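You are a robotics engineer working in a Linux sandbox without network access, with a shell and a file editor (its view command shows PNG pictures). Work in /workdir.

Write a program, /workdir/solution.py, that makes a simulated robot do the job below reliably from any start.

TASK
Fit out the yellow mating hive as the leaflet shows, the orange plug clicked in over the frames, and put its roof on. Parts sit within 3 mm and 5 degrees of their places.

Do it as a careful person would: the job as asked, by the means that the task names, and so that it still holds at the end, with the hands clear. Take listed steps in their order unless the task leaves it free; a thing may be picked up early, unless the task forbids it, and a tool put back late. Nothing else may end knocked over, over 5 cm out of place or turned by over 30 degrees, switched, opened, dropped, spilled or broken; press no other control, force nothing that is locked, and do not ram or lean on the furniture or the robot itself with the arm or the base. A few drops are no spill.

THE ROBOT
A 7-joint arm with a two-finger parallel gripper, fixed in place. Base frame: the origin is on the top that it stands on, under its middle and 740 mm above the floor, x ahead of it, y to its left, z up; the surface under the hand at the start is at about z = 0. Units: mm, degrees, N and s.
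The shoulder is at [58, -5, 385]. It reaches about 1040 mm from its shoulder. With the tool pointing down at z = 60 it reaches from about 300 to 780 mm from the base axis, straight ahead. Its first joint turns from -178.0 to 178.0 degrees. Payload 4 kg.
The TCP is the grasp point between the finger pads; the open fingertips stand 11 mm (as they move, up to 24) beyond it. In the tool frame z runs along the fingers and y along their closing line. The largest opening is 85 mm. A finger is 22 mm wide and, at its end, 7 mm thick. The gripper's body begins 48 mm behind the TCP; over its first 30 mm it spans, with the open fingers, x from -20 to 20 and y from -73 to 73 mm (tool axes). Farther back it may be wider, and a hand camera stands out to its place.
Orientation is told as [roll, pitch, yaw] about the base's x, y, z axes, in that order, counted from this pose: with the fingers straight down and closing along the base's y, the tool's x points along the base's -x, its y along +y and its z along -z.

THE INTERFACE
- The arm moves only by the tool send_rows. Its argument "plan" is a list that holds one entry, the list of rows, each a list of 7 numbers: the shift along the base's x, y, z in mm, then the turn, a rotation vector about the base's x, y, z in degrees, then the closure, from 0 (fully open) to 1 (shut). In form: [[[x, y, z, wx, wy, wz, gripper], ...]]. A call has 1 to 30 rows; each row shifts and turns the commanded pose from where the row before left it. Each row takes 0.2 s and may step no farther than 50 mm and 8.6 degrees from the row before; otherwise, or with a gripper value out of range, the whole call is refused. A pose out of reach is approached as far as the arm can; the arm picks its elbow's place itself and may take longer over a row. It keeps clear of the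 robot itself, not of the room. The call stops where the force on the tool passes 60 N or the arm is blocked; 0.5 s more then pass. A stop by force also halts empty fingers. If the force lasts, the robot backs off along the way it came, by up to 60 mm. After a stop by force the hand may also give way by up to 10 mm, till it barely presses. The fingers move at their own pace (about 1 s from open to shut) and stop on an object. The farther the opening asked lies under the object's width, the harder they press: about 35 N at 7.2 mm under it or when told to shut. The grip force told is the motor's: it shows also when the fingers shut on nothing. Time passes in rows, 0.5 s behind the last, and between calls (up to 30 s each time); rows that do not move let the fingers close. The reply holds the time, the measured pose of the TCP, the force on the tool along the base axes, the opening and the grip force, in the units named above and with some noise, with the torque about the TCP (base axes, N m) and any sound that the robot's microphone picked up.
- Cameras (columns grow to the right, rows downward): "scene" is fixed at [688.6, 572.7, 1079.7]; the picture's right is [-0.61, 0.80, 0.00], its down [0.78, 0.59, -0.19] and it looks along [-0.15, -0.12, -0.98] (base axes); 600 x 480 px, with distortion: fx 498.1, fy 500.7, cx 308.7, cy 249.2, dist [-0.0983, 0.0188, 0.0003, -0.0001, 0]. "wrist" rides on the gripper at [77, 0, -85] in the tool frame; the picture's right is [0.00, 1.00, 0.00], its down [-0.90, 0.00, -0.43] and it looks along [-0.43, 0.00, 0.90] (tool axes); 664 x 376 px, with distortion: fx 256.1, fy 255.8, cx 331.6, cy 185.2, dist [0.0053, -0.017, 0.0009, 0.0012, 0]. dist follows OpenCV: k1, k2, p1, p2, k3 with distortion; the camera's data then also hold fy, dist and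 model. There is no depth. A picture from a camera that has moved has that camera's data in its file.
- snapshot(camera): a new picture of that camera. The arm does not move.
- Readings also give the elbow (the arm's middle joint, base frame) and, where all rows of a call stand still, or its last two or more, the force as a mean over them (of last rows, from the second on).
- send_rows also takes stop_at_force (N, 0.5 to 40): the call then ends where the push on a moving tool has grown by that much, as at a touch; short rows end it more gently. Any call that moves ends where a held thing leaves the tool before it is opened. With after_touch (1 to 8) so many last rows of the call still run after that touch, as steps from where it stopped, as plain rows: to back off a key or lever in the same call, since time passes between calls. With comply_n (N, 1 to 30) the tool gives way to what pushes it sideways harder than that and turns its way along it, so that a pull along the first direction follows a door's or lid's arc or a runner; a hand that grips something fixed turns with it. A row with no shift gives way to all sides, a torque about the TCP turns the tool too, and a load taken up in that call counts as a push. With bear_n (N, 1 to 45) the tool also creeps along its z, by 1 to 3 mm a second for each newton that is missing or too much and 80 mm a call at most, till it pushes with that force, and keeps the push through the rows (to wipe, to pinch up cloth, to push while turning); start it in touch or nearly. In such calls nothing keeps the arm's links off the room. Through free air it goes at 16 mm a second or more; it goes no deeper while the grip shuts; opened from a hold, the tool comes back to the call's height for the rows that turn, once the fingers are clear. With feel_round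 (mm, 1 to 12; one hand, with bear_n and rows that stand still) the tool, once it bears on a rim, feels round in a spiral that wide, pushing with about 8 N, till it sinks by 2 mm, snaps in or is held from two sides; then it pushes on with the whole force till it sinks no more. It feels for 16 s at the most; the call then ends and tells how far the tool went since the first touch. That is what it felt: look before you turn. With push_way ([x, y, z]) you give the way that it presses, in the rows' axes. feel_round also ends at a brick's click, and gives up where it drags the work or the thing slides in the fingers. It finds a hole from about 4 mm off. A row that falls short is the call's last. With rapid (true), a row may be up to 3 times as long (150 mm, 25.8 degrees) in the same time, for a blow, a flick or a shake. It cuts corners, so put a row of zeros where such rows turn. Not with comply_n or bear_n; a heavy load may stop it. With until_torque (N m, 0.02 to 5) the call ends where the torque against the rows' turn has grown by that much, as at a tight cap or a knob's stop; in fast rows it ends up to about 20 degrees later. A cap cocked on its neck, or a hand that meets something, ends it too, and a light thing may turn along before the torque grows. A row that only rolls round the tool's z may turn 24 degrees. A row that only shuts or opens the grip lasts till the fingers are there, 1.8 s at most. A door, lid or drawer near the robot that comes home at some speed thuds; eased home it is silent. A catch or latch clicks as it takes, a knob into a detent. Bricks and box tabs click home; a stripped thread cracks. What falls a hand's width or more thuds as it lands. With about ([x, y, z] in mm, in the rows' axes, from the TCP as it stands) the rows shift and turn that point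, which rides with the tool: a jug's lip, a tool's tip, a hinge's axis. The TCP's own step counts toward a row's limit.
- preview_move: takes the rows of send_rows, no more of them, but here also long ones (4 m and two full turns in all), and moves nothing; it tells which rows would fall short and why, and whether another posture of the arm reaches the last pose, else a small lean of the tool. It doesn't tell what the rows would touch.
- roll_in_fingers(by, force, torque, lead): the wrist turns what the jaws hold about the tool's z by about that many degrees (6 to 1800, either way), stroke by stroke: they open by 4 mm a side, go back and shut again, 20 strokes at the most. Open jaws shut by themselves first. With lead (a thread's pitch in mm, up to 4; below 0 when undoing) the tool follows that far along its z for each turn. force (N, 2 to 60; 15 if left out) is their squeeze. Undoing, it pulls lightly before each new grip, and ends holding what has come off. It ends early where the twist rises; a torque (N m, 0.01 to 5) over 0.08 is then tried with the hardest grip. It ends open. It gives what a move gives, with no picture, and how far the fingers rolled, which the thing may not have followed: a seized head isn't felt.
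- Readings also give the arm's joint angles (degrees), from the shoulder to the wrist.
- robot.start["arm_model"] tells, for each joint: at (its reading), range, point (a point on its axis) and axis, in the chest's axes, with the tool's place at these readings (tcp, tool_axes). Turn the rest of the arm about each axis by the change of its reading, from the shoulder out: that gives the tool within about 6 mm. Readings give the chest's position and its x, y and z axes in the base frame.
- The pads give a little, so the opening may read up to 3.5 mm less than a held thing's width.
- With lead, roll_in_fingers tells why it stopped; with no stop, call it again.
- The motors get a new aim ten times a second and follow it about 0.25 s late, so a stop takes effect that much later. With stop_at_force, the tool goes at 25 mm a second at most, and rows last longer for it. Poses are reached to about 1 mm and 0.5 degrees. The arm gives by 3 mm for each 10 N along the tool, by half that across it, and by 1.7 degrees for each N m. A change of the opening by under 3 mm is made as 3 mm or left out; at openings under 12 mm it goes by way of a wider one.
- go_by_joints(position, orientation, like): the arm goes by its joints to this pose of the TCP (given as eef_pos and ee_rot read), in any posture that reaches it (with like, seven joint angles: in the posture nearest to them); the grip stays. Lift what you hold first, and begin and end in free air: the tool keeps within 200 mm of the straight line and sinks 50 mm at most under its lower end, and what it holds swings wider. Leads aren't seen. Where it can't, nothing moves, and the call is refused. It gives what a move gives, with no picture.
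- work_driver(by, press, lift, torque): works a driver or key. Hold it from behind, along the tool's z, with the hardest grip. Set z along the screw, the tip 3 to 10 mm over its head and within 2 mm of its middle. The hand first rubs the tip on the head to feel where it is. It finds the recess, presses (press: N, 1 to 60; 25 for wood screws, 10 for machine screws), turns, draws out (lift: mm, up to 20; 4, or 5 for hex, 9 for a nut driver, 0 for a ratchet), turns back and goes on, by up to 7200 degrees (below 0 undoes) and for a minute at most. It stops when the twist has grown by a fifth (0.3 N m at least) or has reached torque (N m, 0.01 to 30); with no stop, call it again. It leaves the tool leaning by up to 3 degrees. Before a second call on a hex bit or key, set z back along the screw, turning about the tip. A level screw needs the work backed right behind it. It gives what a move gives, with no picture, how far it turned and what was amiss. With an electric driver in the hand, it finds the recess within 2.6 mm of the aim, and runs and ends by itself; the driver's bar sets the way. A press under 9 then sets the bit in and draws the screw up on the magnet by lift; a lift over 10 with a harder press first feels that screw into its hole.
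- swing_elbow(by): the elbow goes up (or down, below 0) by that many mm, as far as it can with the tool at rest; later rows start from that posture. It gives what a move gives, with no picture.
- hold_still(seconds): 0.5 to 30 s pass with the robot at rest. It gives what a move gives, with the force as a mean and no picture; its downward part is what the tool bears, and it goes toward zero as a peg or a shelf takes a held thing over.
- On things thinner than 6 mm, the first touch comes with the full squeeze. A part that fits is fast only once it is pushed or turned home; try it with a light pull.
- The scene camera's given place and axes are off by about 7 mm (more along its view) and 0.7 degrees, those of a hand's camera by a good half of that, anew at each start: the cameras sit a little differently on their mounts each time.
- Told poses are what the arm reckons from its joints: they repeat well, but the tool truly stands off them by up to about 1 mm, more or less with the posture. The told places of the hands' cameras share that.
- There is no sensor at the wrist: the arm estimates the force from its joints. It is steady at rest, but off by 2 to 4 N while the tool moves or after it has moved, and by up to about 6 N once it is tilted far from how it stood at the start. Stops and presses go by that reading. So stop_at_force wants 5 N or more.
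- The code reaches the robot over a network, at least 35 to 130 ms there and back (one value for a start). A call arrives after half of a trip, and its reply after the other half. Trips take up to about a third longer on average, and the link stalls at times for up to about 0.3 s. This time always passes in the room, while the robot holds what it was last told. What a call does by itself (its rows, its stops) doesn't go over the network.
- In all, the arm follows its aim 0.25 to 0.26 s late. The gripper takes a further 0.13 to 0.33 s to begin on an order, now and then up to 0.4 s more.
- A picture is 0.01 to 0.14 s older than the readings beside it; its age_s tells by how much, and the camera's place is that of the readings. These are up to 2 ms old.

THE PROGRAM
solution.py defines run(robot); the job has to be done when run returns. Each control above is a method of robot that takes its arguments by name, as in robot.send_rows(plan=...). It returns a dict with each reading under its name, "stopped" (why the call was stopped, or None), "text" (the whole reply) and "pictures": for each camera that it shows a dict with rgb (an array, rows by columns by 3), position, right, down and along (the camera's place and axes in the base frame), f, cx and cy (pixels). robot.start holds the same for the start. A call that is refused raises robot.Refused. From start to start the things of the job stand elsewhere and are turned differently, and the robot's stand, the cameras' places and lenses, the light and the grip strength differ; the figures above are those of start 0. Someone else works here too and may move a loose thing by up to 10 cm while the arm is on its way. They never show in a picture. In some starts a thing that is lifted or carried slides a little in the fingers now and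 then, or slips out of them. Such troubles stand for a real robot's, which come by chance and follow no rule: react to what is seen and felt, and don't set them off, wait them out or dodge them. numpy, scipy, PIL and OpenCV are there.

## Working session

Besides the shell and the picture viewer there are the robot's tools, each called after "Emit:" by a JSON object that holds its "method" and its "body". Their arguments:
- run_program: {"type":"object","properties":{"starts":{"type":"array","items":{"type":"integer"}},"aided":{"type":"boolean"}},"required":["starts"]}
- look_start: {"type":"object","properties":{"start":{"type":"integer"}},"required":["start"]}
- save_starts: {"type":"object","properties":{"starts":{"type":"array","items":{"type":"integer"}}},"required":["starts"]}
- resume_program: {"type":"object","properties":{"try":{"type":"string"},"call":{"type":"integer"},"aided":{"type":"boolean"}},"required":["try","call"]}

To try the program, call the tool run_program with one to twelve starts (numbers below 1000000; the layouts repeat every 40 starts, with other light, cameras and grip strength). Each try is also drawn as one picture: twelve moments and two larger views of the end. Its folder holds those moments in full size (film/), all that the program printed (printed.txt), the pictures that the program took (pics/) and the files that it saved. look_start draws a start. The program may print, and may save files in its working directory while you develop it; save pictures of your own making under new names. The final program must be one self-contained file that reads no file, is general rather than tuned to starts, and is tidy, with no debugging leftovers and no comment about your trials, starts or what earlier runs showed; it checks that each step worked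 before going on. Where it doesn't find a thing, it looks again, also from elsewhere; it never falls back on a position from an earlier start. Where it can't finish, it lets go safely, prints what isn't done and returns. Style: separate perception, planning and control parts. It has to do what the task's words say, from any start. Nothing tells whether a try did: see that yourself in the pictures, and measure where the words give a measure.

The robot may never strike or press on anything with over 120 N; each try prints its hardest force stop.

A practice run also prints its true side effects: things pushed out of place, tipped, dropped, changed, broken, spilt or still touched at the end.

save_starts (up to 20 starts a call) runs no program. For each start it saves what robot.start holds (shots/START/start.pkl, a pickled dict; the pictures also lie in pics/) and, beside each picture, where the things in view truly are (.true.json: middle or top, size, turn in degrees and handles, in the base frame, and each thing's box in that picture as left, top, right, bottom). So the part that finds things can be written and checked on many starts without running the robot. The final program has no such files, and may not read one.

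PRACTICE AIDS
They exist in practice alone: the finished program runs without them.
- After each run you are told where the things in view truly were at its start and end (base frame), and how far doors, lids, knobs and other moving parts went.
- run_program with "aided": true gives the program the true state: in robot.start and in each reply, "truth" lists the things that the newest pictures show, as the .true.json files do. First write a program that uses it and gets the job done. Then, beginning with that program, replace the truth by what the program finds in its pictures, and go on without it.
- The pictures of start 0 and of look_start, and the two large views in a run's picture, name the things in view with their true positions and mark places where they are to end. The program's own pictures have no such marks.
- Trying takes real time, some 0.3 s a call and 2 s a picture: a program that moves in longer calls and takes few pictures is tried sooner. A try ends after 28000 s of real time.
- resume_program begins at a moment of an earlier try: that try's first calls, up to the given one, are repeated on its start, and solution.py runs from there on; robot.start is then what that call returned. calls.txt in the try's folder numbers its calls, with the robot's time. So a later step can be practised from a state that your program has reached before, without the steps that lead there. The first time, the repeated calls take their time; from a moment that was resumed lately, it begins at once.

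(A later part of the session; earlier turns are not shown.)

```bash
cd /workdir/dev; cat p3_vision.py p4_kit.py
```

```text
# =============================================================================
# Perception: pictures, outlines of the models in them, search and fitting
# =============================================================================

WRIST_MOUNT = shift(76.9, 0.0, -84.1) @ turn(-19.99, -19.95, 88.38)
WOBBLE = np.array([0.3, 0.3, 0.3, 0.05, 0.05, 0.05])  # of the wrist camera, from picture to picture
SWELL = 0.6  # px by which blur and bevels may move a whole silhouette in or out

# Per material: hue and its spread (degrees), least and most saturation, least and most brightness.
# Brightness counts from the table's for coloured materials, and from that of the surroundings for grey ones.
COLOURS = {
    YELLOW: (46, 8, 0.34, 1.0, 0.4, 9), PINE: (36, 9, 0.18, 0.48, 0.6, 9), LINER: (29, 8, 0.26, 0.62, 0.15, 1.6),
    BROWN: (23, 7, 0.22, 0.62, 0.2, 1.6), COMB: (35, 8, 0.44, 1.0, 0.2, 9), WHITE: (0, 999, 0.0, 0.16, 1.1, 9),
    RED: (0, 12, 0.27, 1.0, 0.3, 9), BLUE: (215, 14, 0.33, 1.0, 0.1, 9), ORANGE: (25, 8, 0.5, 1.0, 0.7, 9),
    WAX: (41, 9, 0.33, 0.8, 0.7, 9), PLY: (39, 10, 0.15, 0.44, 0.98, 9), TIN: (0, 999, 0.0, 0.2, 1.04, 9),
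    GREEN: (150, 35, 0.1, 1.0, 0.0, 0.8), HOLE: (0, 999, 0.0, 1.0, 0.0, 0.85), PAPER: (0, 999, 0.0, 0.15, 1.1, 9),
}


def ramp(value, width):
    return np.clip(0.5 + value / width, 0, 1)


def lookup(image, uv, interpolation=cv2.INTER_LINEAR):
    """Image values at an array of pixel positions with at least two leading axes."""
    flat = uv.reshape(len(uv), -1, 2).astype(np.float32)
    values = cv2.remap(image, flat, None, interpolation, borderMode=cv2.BORDER_REPLICATE)
    return values.reshape(uv.shape[:-1] + image.shape[2:])


class Camera:
    """What is known of the error in a camera's told pose, and of the colour that it gives the grey table."""

    def __init__(self, sigma):
        self.error, self.sigma, self.greys = np.zeros(6), np.array(sigma, float), []


class View:
    """One picture. `robot` lists the robot's bodies as (shape, pose); `tool` is given for the wrist camera."""

    def __init__(self, picture, camera, robot, tool=None):
        self.camera, self.robot, self.tool = camera, robot, tool
        self.told = shift(*picture["position"])
        self.told[:3, :3] = Rotation.from_matrix(np.c_[picture["right"], picture["down"], picture["along"]]).as_matrix()
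        if tool is not None:
            self.told = tool @ WRIST_MOUNT
        self.wobble = np.zeros(6)
        self.focal = np.array([picture["f"], picture.get("fy", picture["f"])])
        self.middle = np.array([picture["cx"], picture["cy"]])
        self.dist = np.array(picture.get("dist", np.zeros(5)), float)
        rgb = np.asarray(picture["rgb"], np.float32) / 255
        self.size = np.array(rgb.shape[1::-1])
        self.light = rgb ** 2
        smooth = cv2.GaussianBlur(rgb, (0, 0), 0.7)
        _, saturation, value = cv2.split(cv2.cvtColor(smooth, cv2.COLOR_RGB2HSV))
        grey = (saturation < 0.22) & (value > 0.2)
        if grey.sum() > 500:
            camera.greys.append(np.median(smooth[grey], axis=0))
        balance = np.median(camera.greys, axis=0) if camera.greys else np.full(3, 0.45)
        self.level = float(balance.max())
        gain = (balance.mean() / balance * [0.97, 1.0, 1.02]) ** 0.7
        self.hsv = cv2.split(cv2.cvtColor((smooth * gain).astype(np.float32), cv2.COLOR_RGB2HSV))
        self.maps = {}

    @property
    def pose(self):
        error = self.camera.error + self.wobble
        return self.told @ shift(*error[:3]) @ turn(*error[3:])

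    def distort(self, xy):
        k1, k2, p1, p2, k3 = self.dist
        x, y = xy[..., 0], xy[..., 1]
        r = np.minimum(x * x + y * y, 3.0)
        scale = 1 + r * (k1 + r * (k2 + r * k3))
        return np.stack([x * scale + 2 * p1 * x * y + p2 * (r + 2 * x * x),
                         y * scale + 2 * p2 * x * y + p1 * (r + 2 * y * y)], -1)

    def project(self, points):
        local = carry(inverse(self.pose), points)
        return self.distort(local[..., :2] / np.maximum(local[..., 2:], 1.0)) * self.focal + self.middle

    def rays(self, uv):
        seen = (uv - self.middle) / self.focal
        xy = seen.copy()
        for _ in range(8):
            xy += seen - self.distort(xy)
        return unit(np.concatenate([xy, np.ones_like(xy[..., :1])], -1)) @ self.pose[:3, :3].T

    def on_level(self, uv, z):
        """Where the rays of these pixels meet a horizontal plane."""
        origin, rays = self.pose[:3, 3], self.rays(np.asarray(uv, float))
        return origin + rays * (z - origin[2]) / np.minimum(rays[..., 2:], -1e-3)

    def shows(self, uv, border=4):
        return np.all((uv > border) & (uv < self.size - 1 - border), -1)

    def scale(self, point):
        """Pixels per mm at a point."""
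        return self.focal[0] / max(carry(inverse(self.pose), point)[2], 40.0)

    def likeness(self, material):
        """How well each pixel's colour suits a material, from 0 to 1."""
        if material not in self.maps:
            hue, spread, pale, vivid, dark, bright = COLOURS[material]
            h, s, v = self.hsv
            v = v / (cv2.blur(cv2.blur(v, (71, 71)), (71, 71)) + 1e-3 if material in (WHITE, TIN, PAPER) else self.level)
            likeness = (ramp(spread - np.abs((h - hue + 180) % 360 - 180), 8) * ramp(s - pale + 0.1 * (pale == 0), 0.1)
                        * ramp(vivid - s + 0.1 * (vivid == 1), 0.1) * ramp(v - dark, 0.2) * ramp(bright - v, 0.3))
            self.maps[material] = likeness.astype(np.float32)
        return self.maps[material]

    def suits(self, materials, uv):
        """The likeness of each row of pixel positions to that row's material."""
        result = np.zeros(uv.shape[:-1], np.float32)
        for material in set(materials.tolist()) & set(COLOURS):
            rows = materials == material
            result[rows] = lookup(self.likeness(material), uv[rows])
        return result

    def cast(self, bodies, rays):
        """Distance, material, face and body number of what each ray meets first."""
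        origin, count = self.pose[:3, 3], len(rays)
        depth, material = np.full(count, np.inf), np.full(count, BACKGROUND)
        face, body = np.zeros(count, int), np.full(count, -1)
        for number, (shape, pose) in enumerate(bodies):
            towards = carry(pose, shape.centre) - origin
            near = np.flatnonzero(towards @ towards - (rays @ towards) ** 2 < shape.radius ** 2)
            if len(near):
                hit = shape.cast(carry(inverse(pose), origin), rays[near] @ pose[:3, :3])
                first = hit[0] < depth[near]
                rows = near[first]
                depth[rows], material[rows], face[rows], body[rows] = hit[0][first], hit[1][first], hit[2][first], number
        return depth, material, face, body


class Outline:
    """Points on the visible edges of a shape, with the materials expected on the two sides of each."""

    def __init__(self, view, shape, pose, others, spacing=5.0, gap=1.3):
        eye = view.pose[:3, 3]
        points, along = self.edge_points(shape, carry(inverse(pose), eye), spacing / view.scale(carry(pose, shape.centre)))
        world = carry(pose, points)
        uv = view.project(world)
        tangent = view.project(world + 0.2 * along @ pose[:3, :3].T) - uv
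        keep = view.shows(uv) & (np.linalg.norm(tangent, axis=1) > 0.02)
        depth = np.linalg.norm(world - eye, axis=1)
        keep[keep] = view.cast([(shape, pose)], unit(world[keep] - eye))[0] > depth[keep] - 0.3
        points, uv, depth, normal = points[keep], uv[keep], depth[keep], unit(tangent[keep])[:, ::-1] * (1, -1)
        offsets = np.array([-gap, gap, -2.4 * gap, 2.4 * gap])
        rays = view.rays(uv[:, None] + offsets[:, None] * normal[:, None]).reshape(-1, 3)
        far, material, face, body = (a.reshape(-1, 4) for a in view.cast([(shape, pose)] + others, rays))
        mine = body == 0
        edge = (material[:, 0] != material[:, 1]) | (face[:, 0] != face[:, 1]) | (body[:, 0] != body[:, 1])
        edge &= mine[:, :2].any(1) & ~(mine & (material == ROBOT))[:, :2].any(1)
        hidden = ((body > 0) & (far < depth[:, None] - 0.5)).any(1)
        keep = edge & ~hidden
        self.hidden = (edge & hidden).sum()
        flip = ~mine[keep, 0]
        self.points, self.uv = points[keep], uv[keep]
        self.normal = np.where(flip[:, None], -normal[keep], normal[keep])
        self.inner = np.where(flip, material[keep, 1], material[keep, 0])
        self.outer = np.where(flip, material[keep, 0], material[keep, 1])
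        self.clean = ((face[:, :2] == face[:, 2:]) & (material[:, :2] == material[:, 2:])).all(1)[keep]
        self.border, self.silhouette = self.inner != self.outer, ~mine[keep, :2].all(1)

    @staticmethod
    def edge_points(shape, eye, step):
        lines, points, along = [shape.edges], [], []
        for x, y, radius, z0, z1, material in shape.rods:
            angle = np.linspace(0, 2 * np.pi, max(12, int(8 * radius / step)), endpoint=False)
            for z in (z1,) if material == HOLE else (z0, z1):
                points.append(np.c_[x + radius * np.cos(angle), y + radius * np.sin(angle), 0 * angle + z])
                along.append(np.c_[-np.sin(angle), np.cos(angle), 0 * angle])
            away = np.hypot(eye[0] - x, eye[1] - y)
            if away > radius and material != HOLE:
                for a in np.arctan2(eye[1] - y, eye[0] - x) + np.array([-1, 1]) * np.arccos(radius / away):
                    lines.append([[(x + radius * np.cos(a), y + radius * np.sin(a), z) for z in (z0, z1)]])
        lines = np.concatenate(lines)
        span = lines[:, 1] - lines[:, 0]
        counts = np.round(np.linalg.norm(span, axis=1) / step + 0.1).astype(int)
        line = np.repeat(np.arange(len(lines)), counts)
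        part = (np.arange(len(line)) - np.repeat(np.cumsum(counts) - counts, counts) + 0.5) / counts[line]
        return np.vstack(points + [lines[line, 0] + part[:, None] * span[line]]), np.vstack(along + [unit(span[line])])

    def match(self, view, reach):
        """The offset along each normal to the best picture edge within reach (px), and that edge's merit."""
        steps = np.arange(-reach - 2.5, reach + 2.6, 0.5)
        uv = self.uv[:, None] + steps[:, None] * self.normal[:, None]
        across = self.normal[:, None, ::-1] * (1, -1)
        profile = sum(lookup(view.light, uv + k * across, cv2.INTER_CUBIC) for k in (-1.2, 0, 1.2)) / 3
        slope = np.linalg.norm(profile[:, 5:-3] - profile[:, 3:-5], axis=2)
        before = np.linalg.norm(profile[:, 4:-4] - profile[:, 2:-6], axis=2)
        after = np.linalg.norm(profile[:, 6:-2] - profile[:, 4:-4], axis=2)
        strength = np.minimum(slope / (profile[:, 4:-4].mean(2) + 0.15 * view.level ** 2) / 0.3, 1.5)
        own, other = view.suits(self.inner, uv), view.suits(self.outer, uv)
        colour = np.where(self.border[:, None], own[:, :-8] * (1 - 0.6 * own[:, 8:]) + 0.3 * other[:, 8:],
                          0.7 * np.minimum(own[:, :-8], own[:, 8:]))
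        merit = (slope >= before) * (slope > after) * strength * (0.15 + colour)
        best = (merit * np.exp(-(steps[4:-4] / (reach + 0.5)) ** 2)).argmax(1)
        a, b, c, merit = (values[np.arange(len(best)), best] for values in (before, slope, after, merit))
        return steps[4:-4][best] + np.clip(0.25 * (a - c) / (a - 2 * b + c - 1e-9), -0.3, 0.3), merit


def agreement(view, shape, pose, others):
    """The share of a shape's border that the picture bears out, and how many points of that border show."""
    outline = Outline(view, shape, pose, others, spacing=2.5)
    count = int(outline.border.sum())
    if count < 6:
        return 0.0, 0
    offset, merit = outline.match(view, 2.0)
    if outline.silhouette.sum() > 40:
        offset -= outline.silhouette * np.clip(np.median(offset[outline.silhouette]), -SWELL, SWELL)
    good = ramp(merit - 0.25, 0.25) * ramp(1.1 - np.abs(offset), 0.8)
    return good[outline.border].sum() / (count + 6), count


def search(view, shape, poses, others, span, gap=3.0, axes=((1, 0, 0), (0, 1, 0))):
    """Slide each pose by up to `span` along two axes; the best (score, pose) of each, best first."""
    results, axes = [], np.array(axes, float)
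    for pose in poses:
        scale = view.scale(carry(pose, shape.centre))
        spacing = np.clip(shape.radius * scale / 14, 2.5, 12)
        outline = Outline(view, shape, pose, others, spacing, gap)
        rows = np.flatnonzero(outline.border)
        if len(rows) < 8:
            continue
        count = int(min(span * scale / (0.7 * gap), 20)) + 1
        grid = np.stack(np.meshgrid(*[np.linspace(-span, span, 2 * count + 1)] * 2), -1).reshape(-1, 2)
        world = carry(pose, outline.points[rows])
        motion = np.stack([view.project(world + axis) - outline.uv[rows] for axis in axes], 1)
        uv = outline.uv[rows, None] + grid @ motion
        inside, outside = (uv + side * gap * outline.normal[rows, None] for side in (-1, 1))
        inner, outer = outline.inner[rows], outline.outer[rows]
        score = view.suits(inner, inside) - 0.7 * view.suits(inner, outside)
        known = np.isin(outer, list(COLOURS))[:, None]
        score = np.where(known, (score + view.suits(outer, outside) - 0.7 * view.suits(outer, inside)) / 2, score)
        score = (score * view.shows(uv, 0)).sum(0) / (len(rows) + 0.3 * outline.hidden + 4)
        results.append((score.max(), shift(*(grid[score.argmax()] @ axes)) @ pose))
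    return sorted(results, key=lambda result: -result[0])


class Unknown:
    """A pose to be fitted: it may leave `start` by steps of size `sigma` along and about the axes of `pivot`."""

    def __init__(self, shape, start, pivot, sigma, others):
        self.shape, self.start, self.pivot, self.others = shape, start, pivot, others
        self.sigma, self.error = np.array(sigma, float), np.zeros(6)

    @property
    def pose(self):
        return self.pivot @ shift(*self.error[:3]) @ turn(*self.error[3:]) @ inverse(self.pivot) @ self.start


def fit(views, unknowns, reaches=(4, 3, 2, 1.5, 1.5), calibrate=False):
    """Move the unknown poses, and with `calibrate` the cameras too, until model edges lie on picture edges."""
    blocks = [(unknown.error, unknown.sigma) for unknown in unknowns]
    blocks += [(view.wobble, WOBBLE) for view in views if view.tool is not None]
    if calibrate:
        blocks += [(camera.error, camera.sigma) for camera in {view.camera: 0 for view in views}]
    column = {id(error): 6 * i for i, (error, _) in enumerate(blocks)}
    pairs = list(itertools.product(views, unknowns))
    prior = np.concatenate([sigma for _, sigma in blocks] + [np.full(len(pairs), SWELL)]) ** -2.0
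    for reach in reaches:
        jacobians, offsets, weights = [], [], []
        for number, (view, unknown) in enumerate(pairs):
            outline = Outline(view, unknown.shape, unknown.pose, unknown.others + view.robot,
                              np.clip(unknown.shape.radius * view.scale(unknown.pose[:3, 3]) / 20, 2.5, 6))
            if len(outline.uv) < 6:
                continue
            offset, merit = outline.match(view, reach)
            world = carry(unknown.pose, outline.points)
            pull = np.stack([np.sum((view.project(world + 0.1 * axis) - outline.uv) * outline.normal, 1) / 0.1
                             for axis in np.eye(3)], 1)
            jacobian = np.zeros((len(world), len(prior)))
            jacobian[:, 6 * len(blocks) + number] = outline.silhouette
            pivot = unknown.pivot @ shift(*unknown.error[:3])
            for error, frame, sign in ((unknown.error, pivot, 1), (view.camera.error, view.pose, -1),
                                       (view.wobble, view.pose, -1)):
                if id(error) in column:
                    moment = np.radians(np.cross(world - frame[:3, 3], pull))
                    start = column[id(error)]
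                    jacobian[:, start:start + 6] = sign * np.hstack([pull @ frame[:3, :3], moment @ frame[:3, :3]])
            jacobians.append(jacobian)
            offsets.append(offset)
            weights.append(np.minimum(merit / 0.4, 1) ** 2 * np.where(outline.clean, 1.0, 0.3))
        if not jacobians:
            return
        jacobian, offset, weight = np.vstack(jacobians), np.concatenate(offsets), np.concatenate(weights)
        state, step = np.concatenate([error for error, _ in blocks] + [np.zeros(len(pairs))]), np.zeros(len(prior))
        for tolerance in reach * np.array([0.8, 0.5, 0.35, 0.3]):
            weighted = jacobian.T * (2 * weight / (1 + ((offset - jacobian @ step) / tolerance) ** 2) ** 2)
            step = np.linalg.solve(weighted @ jacobian + np.diag(prior), weighted @ offset - prior * state)
        for i, (error, _) in enumerate(blocks):
            error += step[6 * i:6 * i + 6]


# How far a pose may be off, along and about the axes: on the table, in a slot, in the fingers.
ON_TABLE = (12, 12, 0.05, 0.02, 0.02, 8)
IN_SLOT = (2, 3, 2, 2, 2, 2)
IN_HAND = (0.5, 0.7, 1.5, 0.4, 3, 0.4)
SLIPPED = (4, 0.7, 6, 0.5, 6, 0.5)
WORKSPACE = 1150


def spots(view, marks, radius, height, others, near):
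    """Places on the table over which the picture shows a patch of these materials, the likeliest first."""
    centre, span = (np.zeros(2), WORKSPACE) if near is None else near
    cell = np.clip(radius / 12, 3, 8)
    steps = np.arange(-span - radius, span + radius, cell)
    x, y = np.meshgrid(centre[0] + steps, centre[1] + steps)
    points = np.stack([x, y, 0 * x + height], -1)
    uv, rays = view.project(points), points - view.pose[:3, 3]
    cover = np.max([lookup(view.likeness(mark), uv) for mark in marks], 0)
    cover *= view.shows(uv, 0) & (unit(rays) @ view.pose[:3, 2] > 0.45)
    marked = cover > 0.1
    cover[marked] *= np.isinf(view.cast(others, unit(rays[marked]))[0])
    core, wide = (cv2.GaussianBlur(cover, (0, 0), size * radius / cell) for size in (0.45, 1.0))
    patch = core - 0.9 * wide
    peak = (patch == cv2.dilate(patch, np.ones((7, 7)))) & (patch > 0.03) & (np.hypot(x - centre[0], y - centre[1]) < span)
    return points[peak][np.argsort(-patch[peak])]


class Kit:
    """Where the things are, as far as the pictures have shown."""

    def __init__(self):
        self.bench = None
        self.hand = Thing("hand", finger_shape(85))
        self.leaflet = Thing("leaflet", LEAFLET, [PAPER], [LEAFLET_LEAN])
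        self.hive = Thing("hive", HIVE, [YELLOW, LINER])
        self.rack = Thing("rack", RACK, [PINE, COMB, BROWN])
        self.rest = Thing("plug rest", REST, [BROWN], period=0)
        self.gate = Thing("gate", GATE, [RED], [turn(x=75.56), turn(x=-90)], handles=[
            handle((0, -1.5, 76), "x", 50, tilts=range(-60, 61, 5)), handle((0, -1.5, 55), "x", 50, tilts=range(-110, 111, 10)),
            handle((0, -12, 72), "x", 26, tilts=range(-90, 91, 10))])
        self.feeder = Thing("feeder", FEEDER, [BLUE], period=180, handles=[handle((0, 0, 83), "y", 12, tilts=range(-30, 31, 5))])
        self.excluder = Thing("excluder", EXCLUDER, [WHITE], [turn(y=90)], 180, [handle((0, 0, -5), "x", 8, (0, -25, 25))])
        self.frames = [Thing(f"frame {i + 1}", FRAME, [PINE, COMB], [turn(y=90)], 180, [handle((0, 0, -5), "x", 14, (0, -25, 25))])
                       for i in range(4)]
        self.board = Thing("crown board", BOARD, [PLY], handles=[handle((0, 0, 16), "x", 12, (0, -22, 22)), handle((0, 0, 16), "y", 76)])
        self.plug = Thing("plug", PLUG, [ORANGE], [turn(y=90), turn(y=62)], 0, [handle((0, 0, 9), "y", 27.5, tilts=range(-110, 111, 5))])
        self.roof = Thing("roof", ROOF, [BROWN], period=180, handles=[handle((0, 0, 53), "y", 18, (0, -18, 18, -34, 34))])
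        for thing, place in zip(self.frames + [self.excluder], RACK_FRAMES + [RACK_EXCLUDER]):
            thing.carrier, thing.local = self.rack, place
        self.things = [self.hive, self.feeder, self.board, self.rack, self.roof, self.leaflet, self.gate, self.plug,
                       self.rest, self.excluder] + self.frames

    def bodies(self, *without):
        """Shape and pose of all known things but these and what they carry."""
        return [(thing.shape, thing.pose) for thing in self.things
                if thing.known and not any(thing is other or thing.rides(other) for other in without)]

    def laden(self, thing):
        """The shape of a thing together with what it carries."""
        load = [box for other in self.things if other.carrier is thing for box in other.shape.boxes_at(other.local)]
        return Shape(thing.shape.boxes + load, thing.shape.rods) if load else thing.shape

    def find(self, view, thing, near=None):
        """Search a picture for a thing on the table, `near` (place, radius) or anywhere; its pose, or None."""
        shape, others = self.laden(thing), self.bodies(thing) + view.robot
        marked = np.isin(shape.material, thing.marks)
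        low, high = shape.low[marked].min(0), shape.high[marked].max(0)
        radius, results = np.linalg.norm(np.sort(high - low)[1:]) / 2, [(0.0, 0.0, None)]
        middles = [carry(rest, (low + high) / 2) for rest in thing.rests]
        for spot in spots(view, thing.marks, radius, middles[0][2], others, near)[:8]:
            poses = [shift(*spot[:2]) @ turn(z=yaw) @ shift(*-middle[:2]) @ rest
                     for rest, middle in zip(thing.rests, middles)
                     for yaw in np.arange(0, max(thing.period, 1) if rest[2, 2] > 0.99 else 360, np.clip(800 / shape.radius, 4, 20))]
            gap, tried = np.clip(0.06 * shape.radius * view.scale(spot), 1.3, 2.5), []
            for _, pose in search(view, shape, poses, others, 0.5 * radius + 5, gap):
                if len(tried) < 4 and all(apart(pose, other)[1] > 25 for other in tried):
                    tried.append(pose)
                    unknown = Unknown(shape, pose, shift(*carry(pose, shape.centre)), ON_TABLE, others)
                    fit([view], [unknown], (5, 4, 3, 2, 1.5))
                    share, count = agreement(view, shape, unknown.pose, others)
                    share *= min(1.0, 0.5 + view.shows(view.project(carry(unknown.pose, shape.skin(20)))).mean())
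                    results.append((share * count ** 0.25, share, unknown.pose))
            if max(result[1] for result in results) > 0.65:
                break
        _, self.share, pose = max(results, key=lambda result: result[0])
        return pose if self.share > 0.5 else None

    def find_anywhere(self, view, thing):
        """Search the bench round the hive; whether the thing was found."""
        near = (self.hive.centre[:2], 520 if thing is self.leaflet else 700) if self.hive.known and thing is not self.hive else None
        pose = self.find(view, thing, near)
        if pose is not None:
            thing.pose = pose
        return pose is not None

    def unknown(self, thing, sigma, pose=None):
        pose = thing.pose if pose is None else pose
        pivot = shift(*carry(pose, thing.shape.centre))
        if thing.carrier is self.hand:
            pivot = self.hand.pose @ shift(z=15) @ turn(y=heading(self.hand.pose[2, [2, 0]]))
        elif thing.carrier is not None:
            pivot[:3, :3] = thing.carrier.pose[:3, :3]
        others = [(other.shape, other.pose) for other in self.things if other.known and other is not thing]
        return Unknown(thing.shape, pose, pivot, sigma, others)

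    def refit(self, view, thing, sigma, pose=None):
        """Fit a thing to a picture, from where it is thought to be; (share, points, pose)."""
        unknown = self.unknown(thing, sigma, pose)
        fit([view], [unknown], (6, 4, 3, 2, 1.5) if view.tool is not None else (4, 3, 2, 1.5))
        return (*agreement(view, thing.shape, unknown.pose, unknown.others + view.robot), unknown.pose)

    def track(self, view, thing):
        """Bring the pose of a thing on the table up to date. True if seen, False if it has gone, None if out of sight."""
        share, count, pose = self.refit(view, thing, ON_TABLE)
        if count < (25 if view.tool is None else 60):
            return None
        if share < 0.5:
            pose = self.find(view, thing, (thing.centre[:2], 150))
            if pose is None or self.share < share + 0.1:
                return None if share > 0.35 else False
        if view.tool is not None or np.linalg.norm(carry(pose, thing.shape.centre) - thing.centre) > 7 or apart(pose, thing.pose)[1] > 15:
            thing.pose = pose
        return True

    def mark_bench(self):
        """Note the stretch of the bench that the things stand on: it is sure to bear a part."""
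        feet = np.vstack([carry(pose, shape.skin(20)) for shape, pose in self.bodies()] + [[(60, 0, 0)]])
        self.bench = cv2.convexHull(feet[feet[:, 2] < 12, :2].astype(np.float32))

    def on_bench(self, site, margin):
        return cv2.pointPolygonTest(self.bench, (float(site[0]), float(site[1])), True) > margin

    def loose(self):
        return [thing for thing in self.things if thing.carrier is None]

    def update(self, view):
        """Look for all things on the table in a picture of the whole bench."""
        for thing in self.loose():
            if not thing.known or self.track(view, thing) is False:
                self.find_anywhere(view, thing)

    def calibrate(self, views, things):
        """Fit the cameras' errors together with the poses of things that these pictures show."""
        unknowns = [self.unknown(thing, ON_TABLE) for thing in things]
        fit(views, unknowns, (8, 6, 4, 3, 2, 1.5), calibrate=True)
        for thing, unknown in zip(things, unknowns):
            thing.pose = unknown.pose

    def gauge(self, view, part):
        """Measure a held part and the hive in one picture, so that errors of the camera cancel; whether the part shows."""
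        share, _, pose = self.refit(view, part, IN_HAND)
        if share < 0.55:
            pinch, tool = self.hand.pose @ shift(z=15), self.hand.pose
            turned = [pinch @ turn(y=angle) @ inverse(pinch) @ part.pose for angle in range(-60, 61, 4)]
            guesses = search(view, part.shape, turned, self.bodies(part) + view.robot, 24, 3.0, tool[:3, [0, 2]].T)
            tries = [self.refit(view, part, SLIPPED, guess) for _, guess in guesses[:5]]
            share, _, pose = max(tries + [(share, 0, pose)], key=lambda result: result[0])
        self.share = share
        if share < 0.35:
            return False
        part.pose = pose
        if self.track(view, self.hive):
            unknowns = [self.unknown(part, IN_HAND), self.unknown(self.hive, (1.5, 1.5, 0.05, 0.02, 0.02, 0.6))]
            fit([view], unknowns, (2, 1.5, 1.5))
            part.pose, self.hive.pose = (unknown.pose for unknown in unknowns)
        return True
```

```bash
cd /workdir/dev; cat p5_planning.py
```

```text
# =============================================================================
# Planning: the arm's kinematics, clearances, routes and grips
# =============================================================================

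class Kinematics:
    """The arm as a chain of turning joints, stored for the upright posture in which all joints read zero."""

    def __init__(self, model, chest):
        self.low, self.high = np.array(model["range"], float).T
        self.points, self.axes = np.array(model["point"]) + chest, unit(np.array(model["axis"], float))
        self.tool = shift(*(np.array(model["tcp"]) + chest))
        self.tool[:3, :3] = Rotation.from_matrix(np.transpose(model["tool_axes"])).as_matrix()
        self.tool, self.points, self.axes = (a[0] for a in self.forward(-np.array([model["at"]])))
        self.shoulder = np.r_[self.points[0, :2], self.points[1, 2]]
        self.upper, self.fore, self.hand = np.diff([self.shoulder[2], self.points[3, 2], self.points[5, 2], self.tool[2, 3]])
        self.reach = self.upper + self.fore - 7

    def forward(self, postures):
        """Tool poses, and the points and axes of the joints, for an array of postures."""
        angle = np.radians(postures)[:, :, None, None]
        frame, points, axes = np.tile(np.eye(4), (len(postures), 1, 1)), [], []
        for i, (point, axis) in enumerate(zip(self.points, self.axes)):
            points.append(frame[:, :3, :3] @ point + frame[:, :3, 3])
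            axes.append(frame[:, :3, :3] @ axis)
            cross = np.cross(np.eye(3), axis)
            frame[:, :3, :3] = frame[:, :3, :3] @ (np.eye(3) + np.sin(angle[:, i]) * cross + (1 - np.cos(angle[:, i])) * cross @ cross)
            frame[:, :3, 3] = points[-1] - frame[:, :3, :3] @ point
        return frame @ self.tool, np.stack(points, 1), np.stack(axes, 1)

    def approach(self, postures, pose, rounds):
        """The postures after least joint motion towards a tool pose, and whether they got there."""
        for _ in range(rounds):
            tool, points, axes = self.forward(postures)
            jacobian = np.concatenate([np.cross(axes, tool[:, None, :3, 3] - points) / 300, axes], 2)
            twist = np.cross(tool[:, :3, :3], pose[:3, :3], axisa=1, axisb=0).sum(1) / 2
            error = np.hstack([(pose[:3, 3] - tool[:, :3, 3]) / 300, twist])[..., None]
            step = jacobian @ np.linalg.solve(jacobian.transpose(0, 2, 1) @ jacobian + 1e-4 * np.eye(6), error)
            postures = postures + np.degrees(step[..., 0])
        return postures, np.linalg.norm(error, axis=(1, 2)) < 0.01

    def wrist(self, pose):
        return pose[..., :3, 3] - self.hand * pose[..., :3, 2] - self.shoulder

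    def slack(self, pose):
        """How far the wrist is inside the shell in which it works well."""
        wrist = self.wrist(pose)
        span = np.linalg.norm(wrist, axis=-1)
        return np.min([self.reach - span, span - 260, np.linalg.norm(wrist[..., :2], axis=-1) - 150], 0)

    def postures(self, pose):
        """Postures with the elbow more or less up that reach a tool pose."""
        if self.slack(pose) < 0:
            return np.zeros((0, 7))
        wrist = self.wrist(pose)
        span, way = np.linalg.norm(wrist), unit(wrist)
        up, swing = unit(UP - way[2] * way), np.radians(np.arange(-60, 61, 15))[:, None]
        cosine = (self.upper ** 2 + span ** 2 - self.fore ** 2) / (2 * self.upper * span)
        upper = cosine * way + np.sqrt(1 - cosine ** 2) * (np.cos(swing) * up + np.sin(swing) * np.cross(way, up))
        fore = (wrist - self.upper * upper) / self.fore
        hinge = unit(np.cross(upper, fore))
        upper_axes, fore_axes = (np.stack([np.cross(hinge, link), hinge, link], 2) for link in (upper, fore))
        with warnings.catch_warnings():
            warnings.simplefilter("ignore")
            first = Rotation.from_matrix(upper_axes).as_euler("ZYZ", degrees=True) * (1, 1, -1)
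            bend = fore_axes.transpose(0, 2, 1) @ pose[:3, :3] @ self.tool[:3, :3].T
            last = Rotation.from_matrix(bend).as_euler("ZYZ", degrees=True) * (-1, 1, -1)
        elbow = np.degrees(np.arccos(np.sum(upper * fore, 1)))[:, None]
        postures = np.vstack([np.hstack([first, elbow, c]) for c in (last, last * (1, -1, 1) + (180, 0, 180))])
        postures, reached = self.approach(postures, pose, 4)
        postures = (postures + 180) % 360 - 180
        return postures[reached & (self.margin(postures) > 0)]

    def margin(self, postures):
        """Degrees to spare before a joint comes too near its limit."""
        return np.minimum(postures - self.low, self.high - postures).min(-1) - 5

    def follow(self, postures, poses):
        """How postures change along a path of tool poses, as (paths, sound); the arm moves its joints least."""
        paths, sound = [postures], np.ones(len(postures), bool)
        for pose in poses:
            postures, reached = self.approach(postures, pose, 3)
            allowed = np.minimum(self.margin(paths[0]) - 0.5, 0)
            sound &= reached & (self.margin(postures) > allowed) & (np.abs(postures - paths[-1]).max(1) < 25)
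            paths.append(postures)
            if not sound.any():
                break
        return np.stack(paths, 1), sound

    def strain(self, paths):
        """A cost for paths of postures that come near limits or swing the elbow far aside."""
        return (np.maximum(25 - self.margin(paths), 0) ** 2 / 150 + (paths[..., 2] / 60) ** 2).max(-1)

    def links(self, postures):
        """Points along the middle of the arm, from the upper arm to the hand."""
        tool, points, _ = self.forward(postures)
        knots = [(points[:, 1] + points[:, 3]) / 2, points[:, 3], points[:, 5], tool[:, :3, 3] - 190 * tool[:, :3, 2]]
        return np.vstack([a + (b - a) * part for a, b in zip(knots, knots[1:]) for part in np.linspace(0, 1, 7)])

    def bodies(self, posture):
        """The links as rods."""
        tool, points, _ = (a[0] for a in self.forward(np.array([posture])))
        knots, result = [points[1], points[3], points[5], tool[:3, 3] - 150 * tool[:3, 2]], []
        for a, b in zip(knots, knots[1:]):
            way = unit(b - a)
            pose = shift(*a) @ turn(*unit(np.cross(UP, way)) * np.degrees(np.arccos(way[2])))
            result.append((Shape(rods=[(0, 0, 52, -45, np.linalg.norm(b - a) + 20, ROBOT)]), pose))
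        return result


def clearance(points, bodies, enough):
    """The least distance from the points to the table and the bodies, counted up to `enough`."""
    least = min(points[:, 2].min(), enough)
    low, high = points.min(0), points.max(0)
    for shape, pose in bodies:
        centre = carry(pose, shape.centre)
        if np.linalg.norm(centre - np.clip(centre, low, high)) < shape.radius + least:
            local = carry(inverse(pose), points)
            local = local[np.all(np.abs(local - shape.centre) < shape.half + max(least, 0), axis=1)]
            if len(local):
                least = min(least, shape.distance(local).min())
    return least


def hand_clearance(tool, opening, bodies, enough=8.0):
    """The clearance of the hand; the palm, which is known less well, needs 4 mm more than the fingers."""
    fingers = clearance(carry(tool, finger_shape(round(opening)).skin(4)), bodies, enough)
    if fingers < 0:
        return fingers
    return min(fingers, clearance(carry(tool, palm_shape(round(opening)).skin(12)), bodies, enough + 4) - 4)


def raised(pose, height):
    return shift(z=height) @ pose


def line(a, b, stride=40.0):
    """Poses on the straight way from a to b, no farther apart than a row may go."""
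    distance, angle = apart(a, b)
    return between(a, b, int(max(distance / stride, angle / (stride / 5.5))) + 1)


def through(poses, stride=40.0):
    return [pose for a, b in zip(poses, poses[1:]) for pose in line(a, b, stride)]


class Router:
    """Finds ways for the hand, and for what it holds, among the things."""

    def __init__(self, kinematics, bodies, opening, load=None):
        self.arm, self.bodies = kinematics, bodies + [(STAND, np.eye(4))]
        parts = [finger_shape(round(opening)).skin(12), palm_shape(round(opening)).skin(25)]
        self.points = np.vstack(parts + ([] if load is None else [carry(load[1], load[0].skin(15))]))

    def free(self, poses, enough=25.0):
        return min(clearance(carry(pose, self.points), self.bodies, enough) for pose in poses)

    def arm_free(self, path):
        return clearance(self.arm.links(path), self.bodies[:-1], 70.0) > 62

    def aloft(self, pose, level):
        """The pose raised till hand and load are above a level, and drawn back within easy reach."""
        lift = max(level - carry(pose, self.points)[:, 2].min(), 0)
        wrist = self.arm.wrist(raised(pose, lift))
        radius = np.hypot(*wrist[:2])
        limit = np.sqrt(max(min(self.arm.reach, np.linalg.norm(self.arm.wrist(pose)) + 25) ** 2 - wrist[2] ** 2, 9e4))
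        return shift(*(wrist[:2] * (min(radius, limit) / radius - 1)), lift) @ pose

    def sweep(self, a, b, extra_turn):
        """Poses from a to b with the wrist circling the shoulder, and the hand turning about the vertical."""
        x, y, z, w = Rotation.from_matrix(b[:3, :3] @ a[:3, :3].T).as_quat()
        spin = (np.degrees(2 * np.arctan2(z, w)) + 180) % 360 - 180
        spin -= 360 * np.sign(spin) * extra_turn
        lean = rotvec(turn(z=-spin) @ b @ inverse(a))
        start, end = (np.array([np.hypot(*self.arm.wrist(pose)[:2]), heading(self.arm.wrist(pose)), pose[2, 3]]) for pose in (a, b))
        way = end - start
        angle = np.hypot(spin, np.linalg.norm(lean))
        count = int(max((np.hypot(way[0], way[2]) + 10 * abs(way[1]) + 3 * np.linalg.norm(lean)) / 42, angle / 7.5)) + 1
        poses = [a]
        for part in np.arange(1, count + 1) / count:
            radius, bearing, height = start + way * part
            pose = turn(z=spin * part) @ turn(*lean * part) @ a
            pose[:3, 3] = self.arm.shoulder + carry(turn(z=bearing), (radius, 0, 0)) + self.arm.hand * pose[:3, 2]
            pose[2, 3] = height
            poses.append(pose)
        return through(poses, 47.0)

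    def ways(self, start, end):
        """Free ways between two poses, the shortest first; each is a list of legs."""
        ends = [self.free([start]), self.free([end])]
        for level, extra_turn in itertools.product((0, 165, 220, 310), (0, 1)):
            a, b = self.aloft(start, level), self.aloft(end, level)
            legs = [line(start, a), self.sweep(a, b, extra_turn), line(b, end)]
            if self.free(legs[1]) > (20 if apart(a, b)[0] > 100 else min(20, min(ends) - 2)) \
                    and all(self.free(leg) > min(15, room - 2) for leg, room in zip(legs[::2], ends)):
                yield legs

    def route(self, postures, start, end, onward=()):
        """The best (strain, legs, first posture) by which one of the postures gets to `end` and on from there."""
        options = []
        for legs in itertools.islice(self.ways(start, end), 6):
            poses = sum(legs, []) + through([end, *onward])
            paths, sound = self.arm.follow(postures, poses)
            for path in sorted(paths[sound], key=self.arm.strain)[:3]:
                if self.arm_free(path):
                    options.append((self.arm.strain(path) + len(poses) / 40, legs, path[0]))
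                    break
            if options and options[-1][0] < 2.5:
                break
        return min(options, key=lambda option: option[0], default=None)

    def hub(self, pose):
        """A pose high over the bench, near the given one, at which the arm may change its posture."""
        pose = self.aloft(pose, 340)
        wrist = self.arm.wrist(pose)
        radius = np.hypot(*wrist[:2])
        return shift(*(wrist[:2] * (np.clip(radius, 330, 520) / radius - 1))) @ pose


class Grip:
    """A way to hold a thing: the tool's pose in the thing's frame, and how poor the hold is."""

    PAD = np.stack(np.meshgrid(np.arange(-10, 11, 2.0), [0.0], -np.arange(1, 36, 2.0)), -1).reshape(-1, 3)

    def __init__(self, shape, tip, width):
        self.width, self.tool = width, tip @ shift(z=-fingertip(width))
        inner, outer = (carry(tip, self.PAD + (0, width / 2 + offset, 0)) for offset in (-0.5, 1.0))
        self.contact = inner[(shape.distance(inner) < 0) & (shape.distance(outer) > 0)]
        self.cost = 7 / np.sqrt(len(self.contact)) if len(self.contact) > 3 else np.inf

    def lever(self, shape, pose):
        """The horizontal distance of the thing's middle from the pinch, across the closing line."""
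        arm = pose[:3, :3] @ (shape.centre - self.contact.mean(0))
        return abs(np.cross(arm, UP) @ (pose @ self.tool)[:3, 1])


def grips_of(thing):
    """All grips in which the hand does not touch the thing but with its pads."""
    if not hasattr(thing, "grips"):
        thing.grips = []
        for frame, width, slides, tilts in thing.handles:
            for slide, tilt, side, bite in itertools.product(slides, tilts, (0, 180), (12, 8, 5, 2, -1, -4)):
                grip = Grip(thing.shape, frame @ shift(x=slide) @ turn(y=tilt) @ turn(z=side) @ shift(z=bite), width)
                aside = shift(z=1000)
                if grip.cost < 4 and hand_clearance(aside @ grip.tool, width + 4, [(thing.shape, aside)], 2.0) > 1.2:
                    thing.grips.append(grip)
    return thing.grips


HOVER = 70.0
Place = collections.namedtuple("Place", "pose entry cost", defaults=[0.0])
Plan = collections.namedtuple("Plan", "cost grip start place opening release onward")


class Planner:
    """Chooses how to take a thing so that it can be brought to one of several places."""

    def __init__(self, kinematics, kit):
        self.arm, self.kit = kinematics, kit

    def room(self, tool, width, margins, bodies):
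        """The best (cost, opening) with which the hand can come straight down to a tool pose, or leave it."""
        best = np.inf, None
        for margin in margins:
            opening = min(width + 2 * margin, 85)
            least = hand_clearance(tool, opening, bodies)
            for height, gap in ((0, width), (12, opening), (30, opening), (HOVER, opening)):
                least = least if least < 0.8 else min(least, hand_clearance(raised(tool, height), gap, bodies))
            if least >= 0.8 and 2 / least + 1.5 / margin < best[0]:
                best = 2 / least + 1.5 / margin, opening
            if least > 5:
                break
        return best

    def ease(self, tools, height):
        """A cost for how near the limits of reach a vertical stroke above each tool pose lies."""
        slack = np.minimum(self.arm.slack(tools), self.arm.slack(raised(tools, height)))
        cost = 6 / (np.abs(slack) + 6) + 0.8 * (1 + tools[..., 2, 2])
        return np.where((slack < 0) | (tools[..., 2, 2] > -0.3), np.inf, cost)

    def stroke(self, tool, height, router):
        """The postures in which the arm can go down to a tool pose from above, and up again."""
        top = raised(tool, height)
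        paths, sound = self.arm.follow(self.arm.postures(top), through([top, tool, top]))
        return np.array([path[0] for path in paths[sound] if router.arm_free(path)]).reshape(-1, 7)

    def plan(self, thing, start, places, grips=None):
        """The best plan to bring a thing from a pose to one of the places, or None."""
        bodies, grips = self.kit.bodies(thing) + [(STAND, np.eye(4))], grips or grips_of(thing)
        tools = np.array([grip.tool for grip in grips])
        costs = np.array([self.ease(place.pose @ tools, place.entry) + place.cost for place in places])
        costs += self.ease(start @ tools, HOVER) + [grip.cost + grip.lever(thing.shape, places[0].pose) / 15 for grip in grips]
        rooms, plans = {}, []
        for index, number in zip(*np.unravel_index(np.argsort(costs, axis=None), costs.shape)):
            cost, grip, place = costs[index, number], grips[number], places[index]
            best = min((plan.cost for plan in plans), default=np.inf)
            if cost + 1.0 >= best or len(plans) > 12:
                break
            if number not in rooms:
                rooms[number] = self.room(start @ grip.tool, grip.width, (9, 6, 4, 2.5), bodies)
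            taking, opening = rooms[number]
            if cost + taking < best:
                leaving, release = self.room(place.pose @ grip.tool, grip.width, (6, 4, 2.5), bodies)
                if cost + taking + leaving < best:
                    strain, onward = self.carrying(thing, grip, start, place, bodies[:-1])
                    if strain < np.inf:
                        plans.append(Plan(cost + taking + leaving + strain, grip, start, place, opening, release, onward))
        return min(plans, key=lambda plan: plan.cost, default=None)

    def carrying(self, thing, grip, start, place, bodies):
        """A cost for the arm's postures from the pick to the place, and the way if it needs no change of posture."""
        router = Router(self.arm, bodies, grip.width, (thing.shape, inverse(grip.tool)))
        pick, put = start @ grip.tool, place.pose @ grip.tool
        postures = self.stroke(pick, HOVER, router)
        if not len(postures) or not len(self.stroke(put, place.entry, router)):
            return np.inf, []
        route = router.route(postures, raised(pick, HOVER), raised(put, place.entry), [put])
        return (2.0, []) if route is None else (min(route[0] / 4, 2.0), sum(route[1], []) + [put])

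    def usable(self, thing, places, margins):
        """A spread of the grips that have room at one of the places, and the cost of each there."""
        bodies, found = self.kit.bodies(thing) + [(STAND, np.eye(4))], {}
        for grip in sorted(grips_of(thing), key=lambda grip: grip.cost + grip.lever(thing.shape, places[0].pose) / 15):
            kind = tuple(np.round(grip.tool[:3, :3], 2).flat)
            costs = [self.ease(place.pose @ grip.tool, place.entry) + place.cost for place in places]
            for index in np.argsort(costs)[:5]:
                if kind not in found and costs[index] < np.inf:
                    room = self.room(places[index].pose @ grip.tool, grip.width, margins, bodies)[0]
                    if room < np.inf:
                        found[kind] = grip, grip.cost + costs[index] + room
        return [grip for grip, _ in found.values()], np.array([cost for _, cost in found.values()])

    def stage(self, thing, start, places):
        """A plan that lays a thing down on the table where it can be taken to one of the places, or None."""
        sides = [self.usable(thing, [Place(start, HOVER)], (6, 2.5)), self.usable(thing, places, (4, 2.5))]
        if not all(grips for grips, _ in sides):
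            return None
        bodies, here, skin = self.kit.bodies(thing) + [(STAND, np.eye(4))], carry(start, thing.shape.centre), thing.shape.skin(20)
        steps = np.arange(-520, 521, 40)
        sites = [here[:2] + step for step in itertools.product(steps, steps) if self.kit.on_bench(here[:2] + step, 0.5 * thing.shape.radius + 10)]
        poses = np.array([shift(*site) @ turn(z=yaw) @ shift(*-carry(rest, thing.shape.centre)[:2]) @ rest
                          for rest in thing.rests for site in sites for yaw in range(0, 360, 20)])
        costs = np.linalg.norm(poses[:, :2, 3] - start[:2, 3], axis=1) / 500 + np.linalg.norm(rotvec(poses @ inverse(start)), axis=1) / 300
        for grips, cost in sides:
            costs += np.sort(self.ease(poses[:, None] @ np.array([grip.tool for grip in grips]), HOVER) + cost, axis=1)[:, :3].mean(1)
        plans, tried = [], []
        for index in np.argsort(costs)[:np.isfinite(costs).sum()]:
            pose = poses[index]
            if clearance(carry(raised(pose, 30), skin) * (1, 1, 0.5) + 20 * UP, bodies, 25.0) < 22 \
                    or any(np.less(apart(pose, other), (50, 30)).all() for other in tried):
                continue
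            tried.append(pose)
            second = self.plan(thing, pose, places, sides[1][0])
            first = second and self.plan(thing, start, [Place(pose, 30)], sides[0][0])
            if first:
                plans.append(first._replace(cost=first.cost + second.cost))
            if len(plans) >= 5 or len(tried) > 150:
                break
        return min(plans, key=lambda plan: plan.cost, default=None)

    def vantages(self, target, distance, pose, avoid=()):
        """Tool poses from which the wrist camera sees a point; those near the given pose come first."""
        bodies, options = self.kit.bodies(), []
        for yaw, tilt in itertools.product(range(0, 360, 20), (-15, 0, 15, 30, 45, 60)):
            tool = turn(z=yaw) @ turn(y=tilt) @ TOOL_DOWN
            sight = tool[:3, :3] @ unit(np.array([-0.25, 0, 1]))
            tool[:3, 3] = target - distance * sight - tool[:3, :3] @ WRIST_MOUNT[:3, 3]
            if self.arm.slack(tool) > 5 and all(apart(tool, other)[1] > 55 for other in avoid):
                beam = target - np.linspace(0.3, 1, 20)[:, None] * distance * sight
                cost = apart(tool, pose)[1] / 150 + 3 * (1 + sight[2]) + 20 / self.arm.slack(tool) + (clearance(beam, bodies, 25.0) < 20) * 2
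                options.append((cost, tool))
        return [tool for _, tool in sorted(options, key=lambda option: option[0]) if hand_clearance(tool, 85, bodies, 30.0) >= 25]
```

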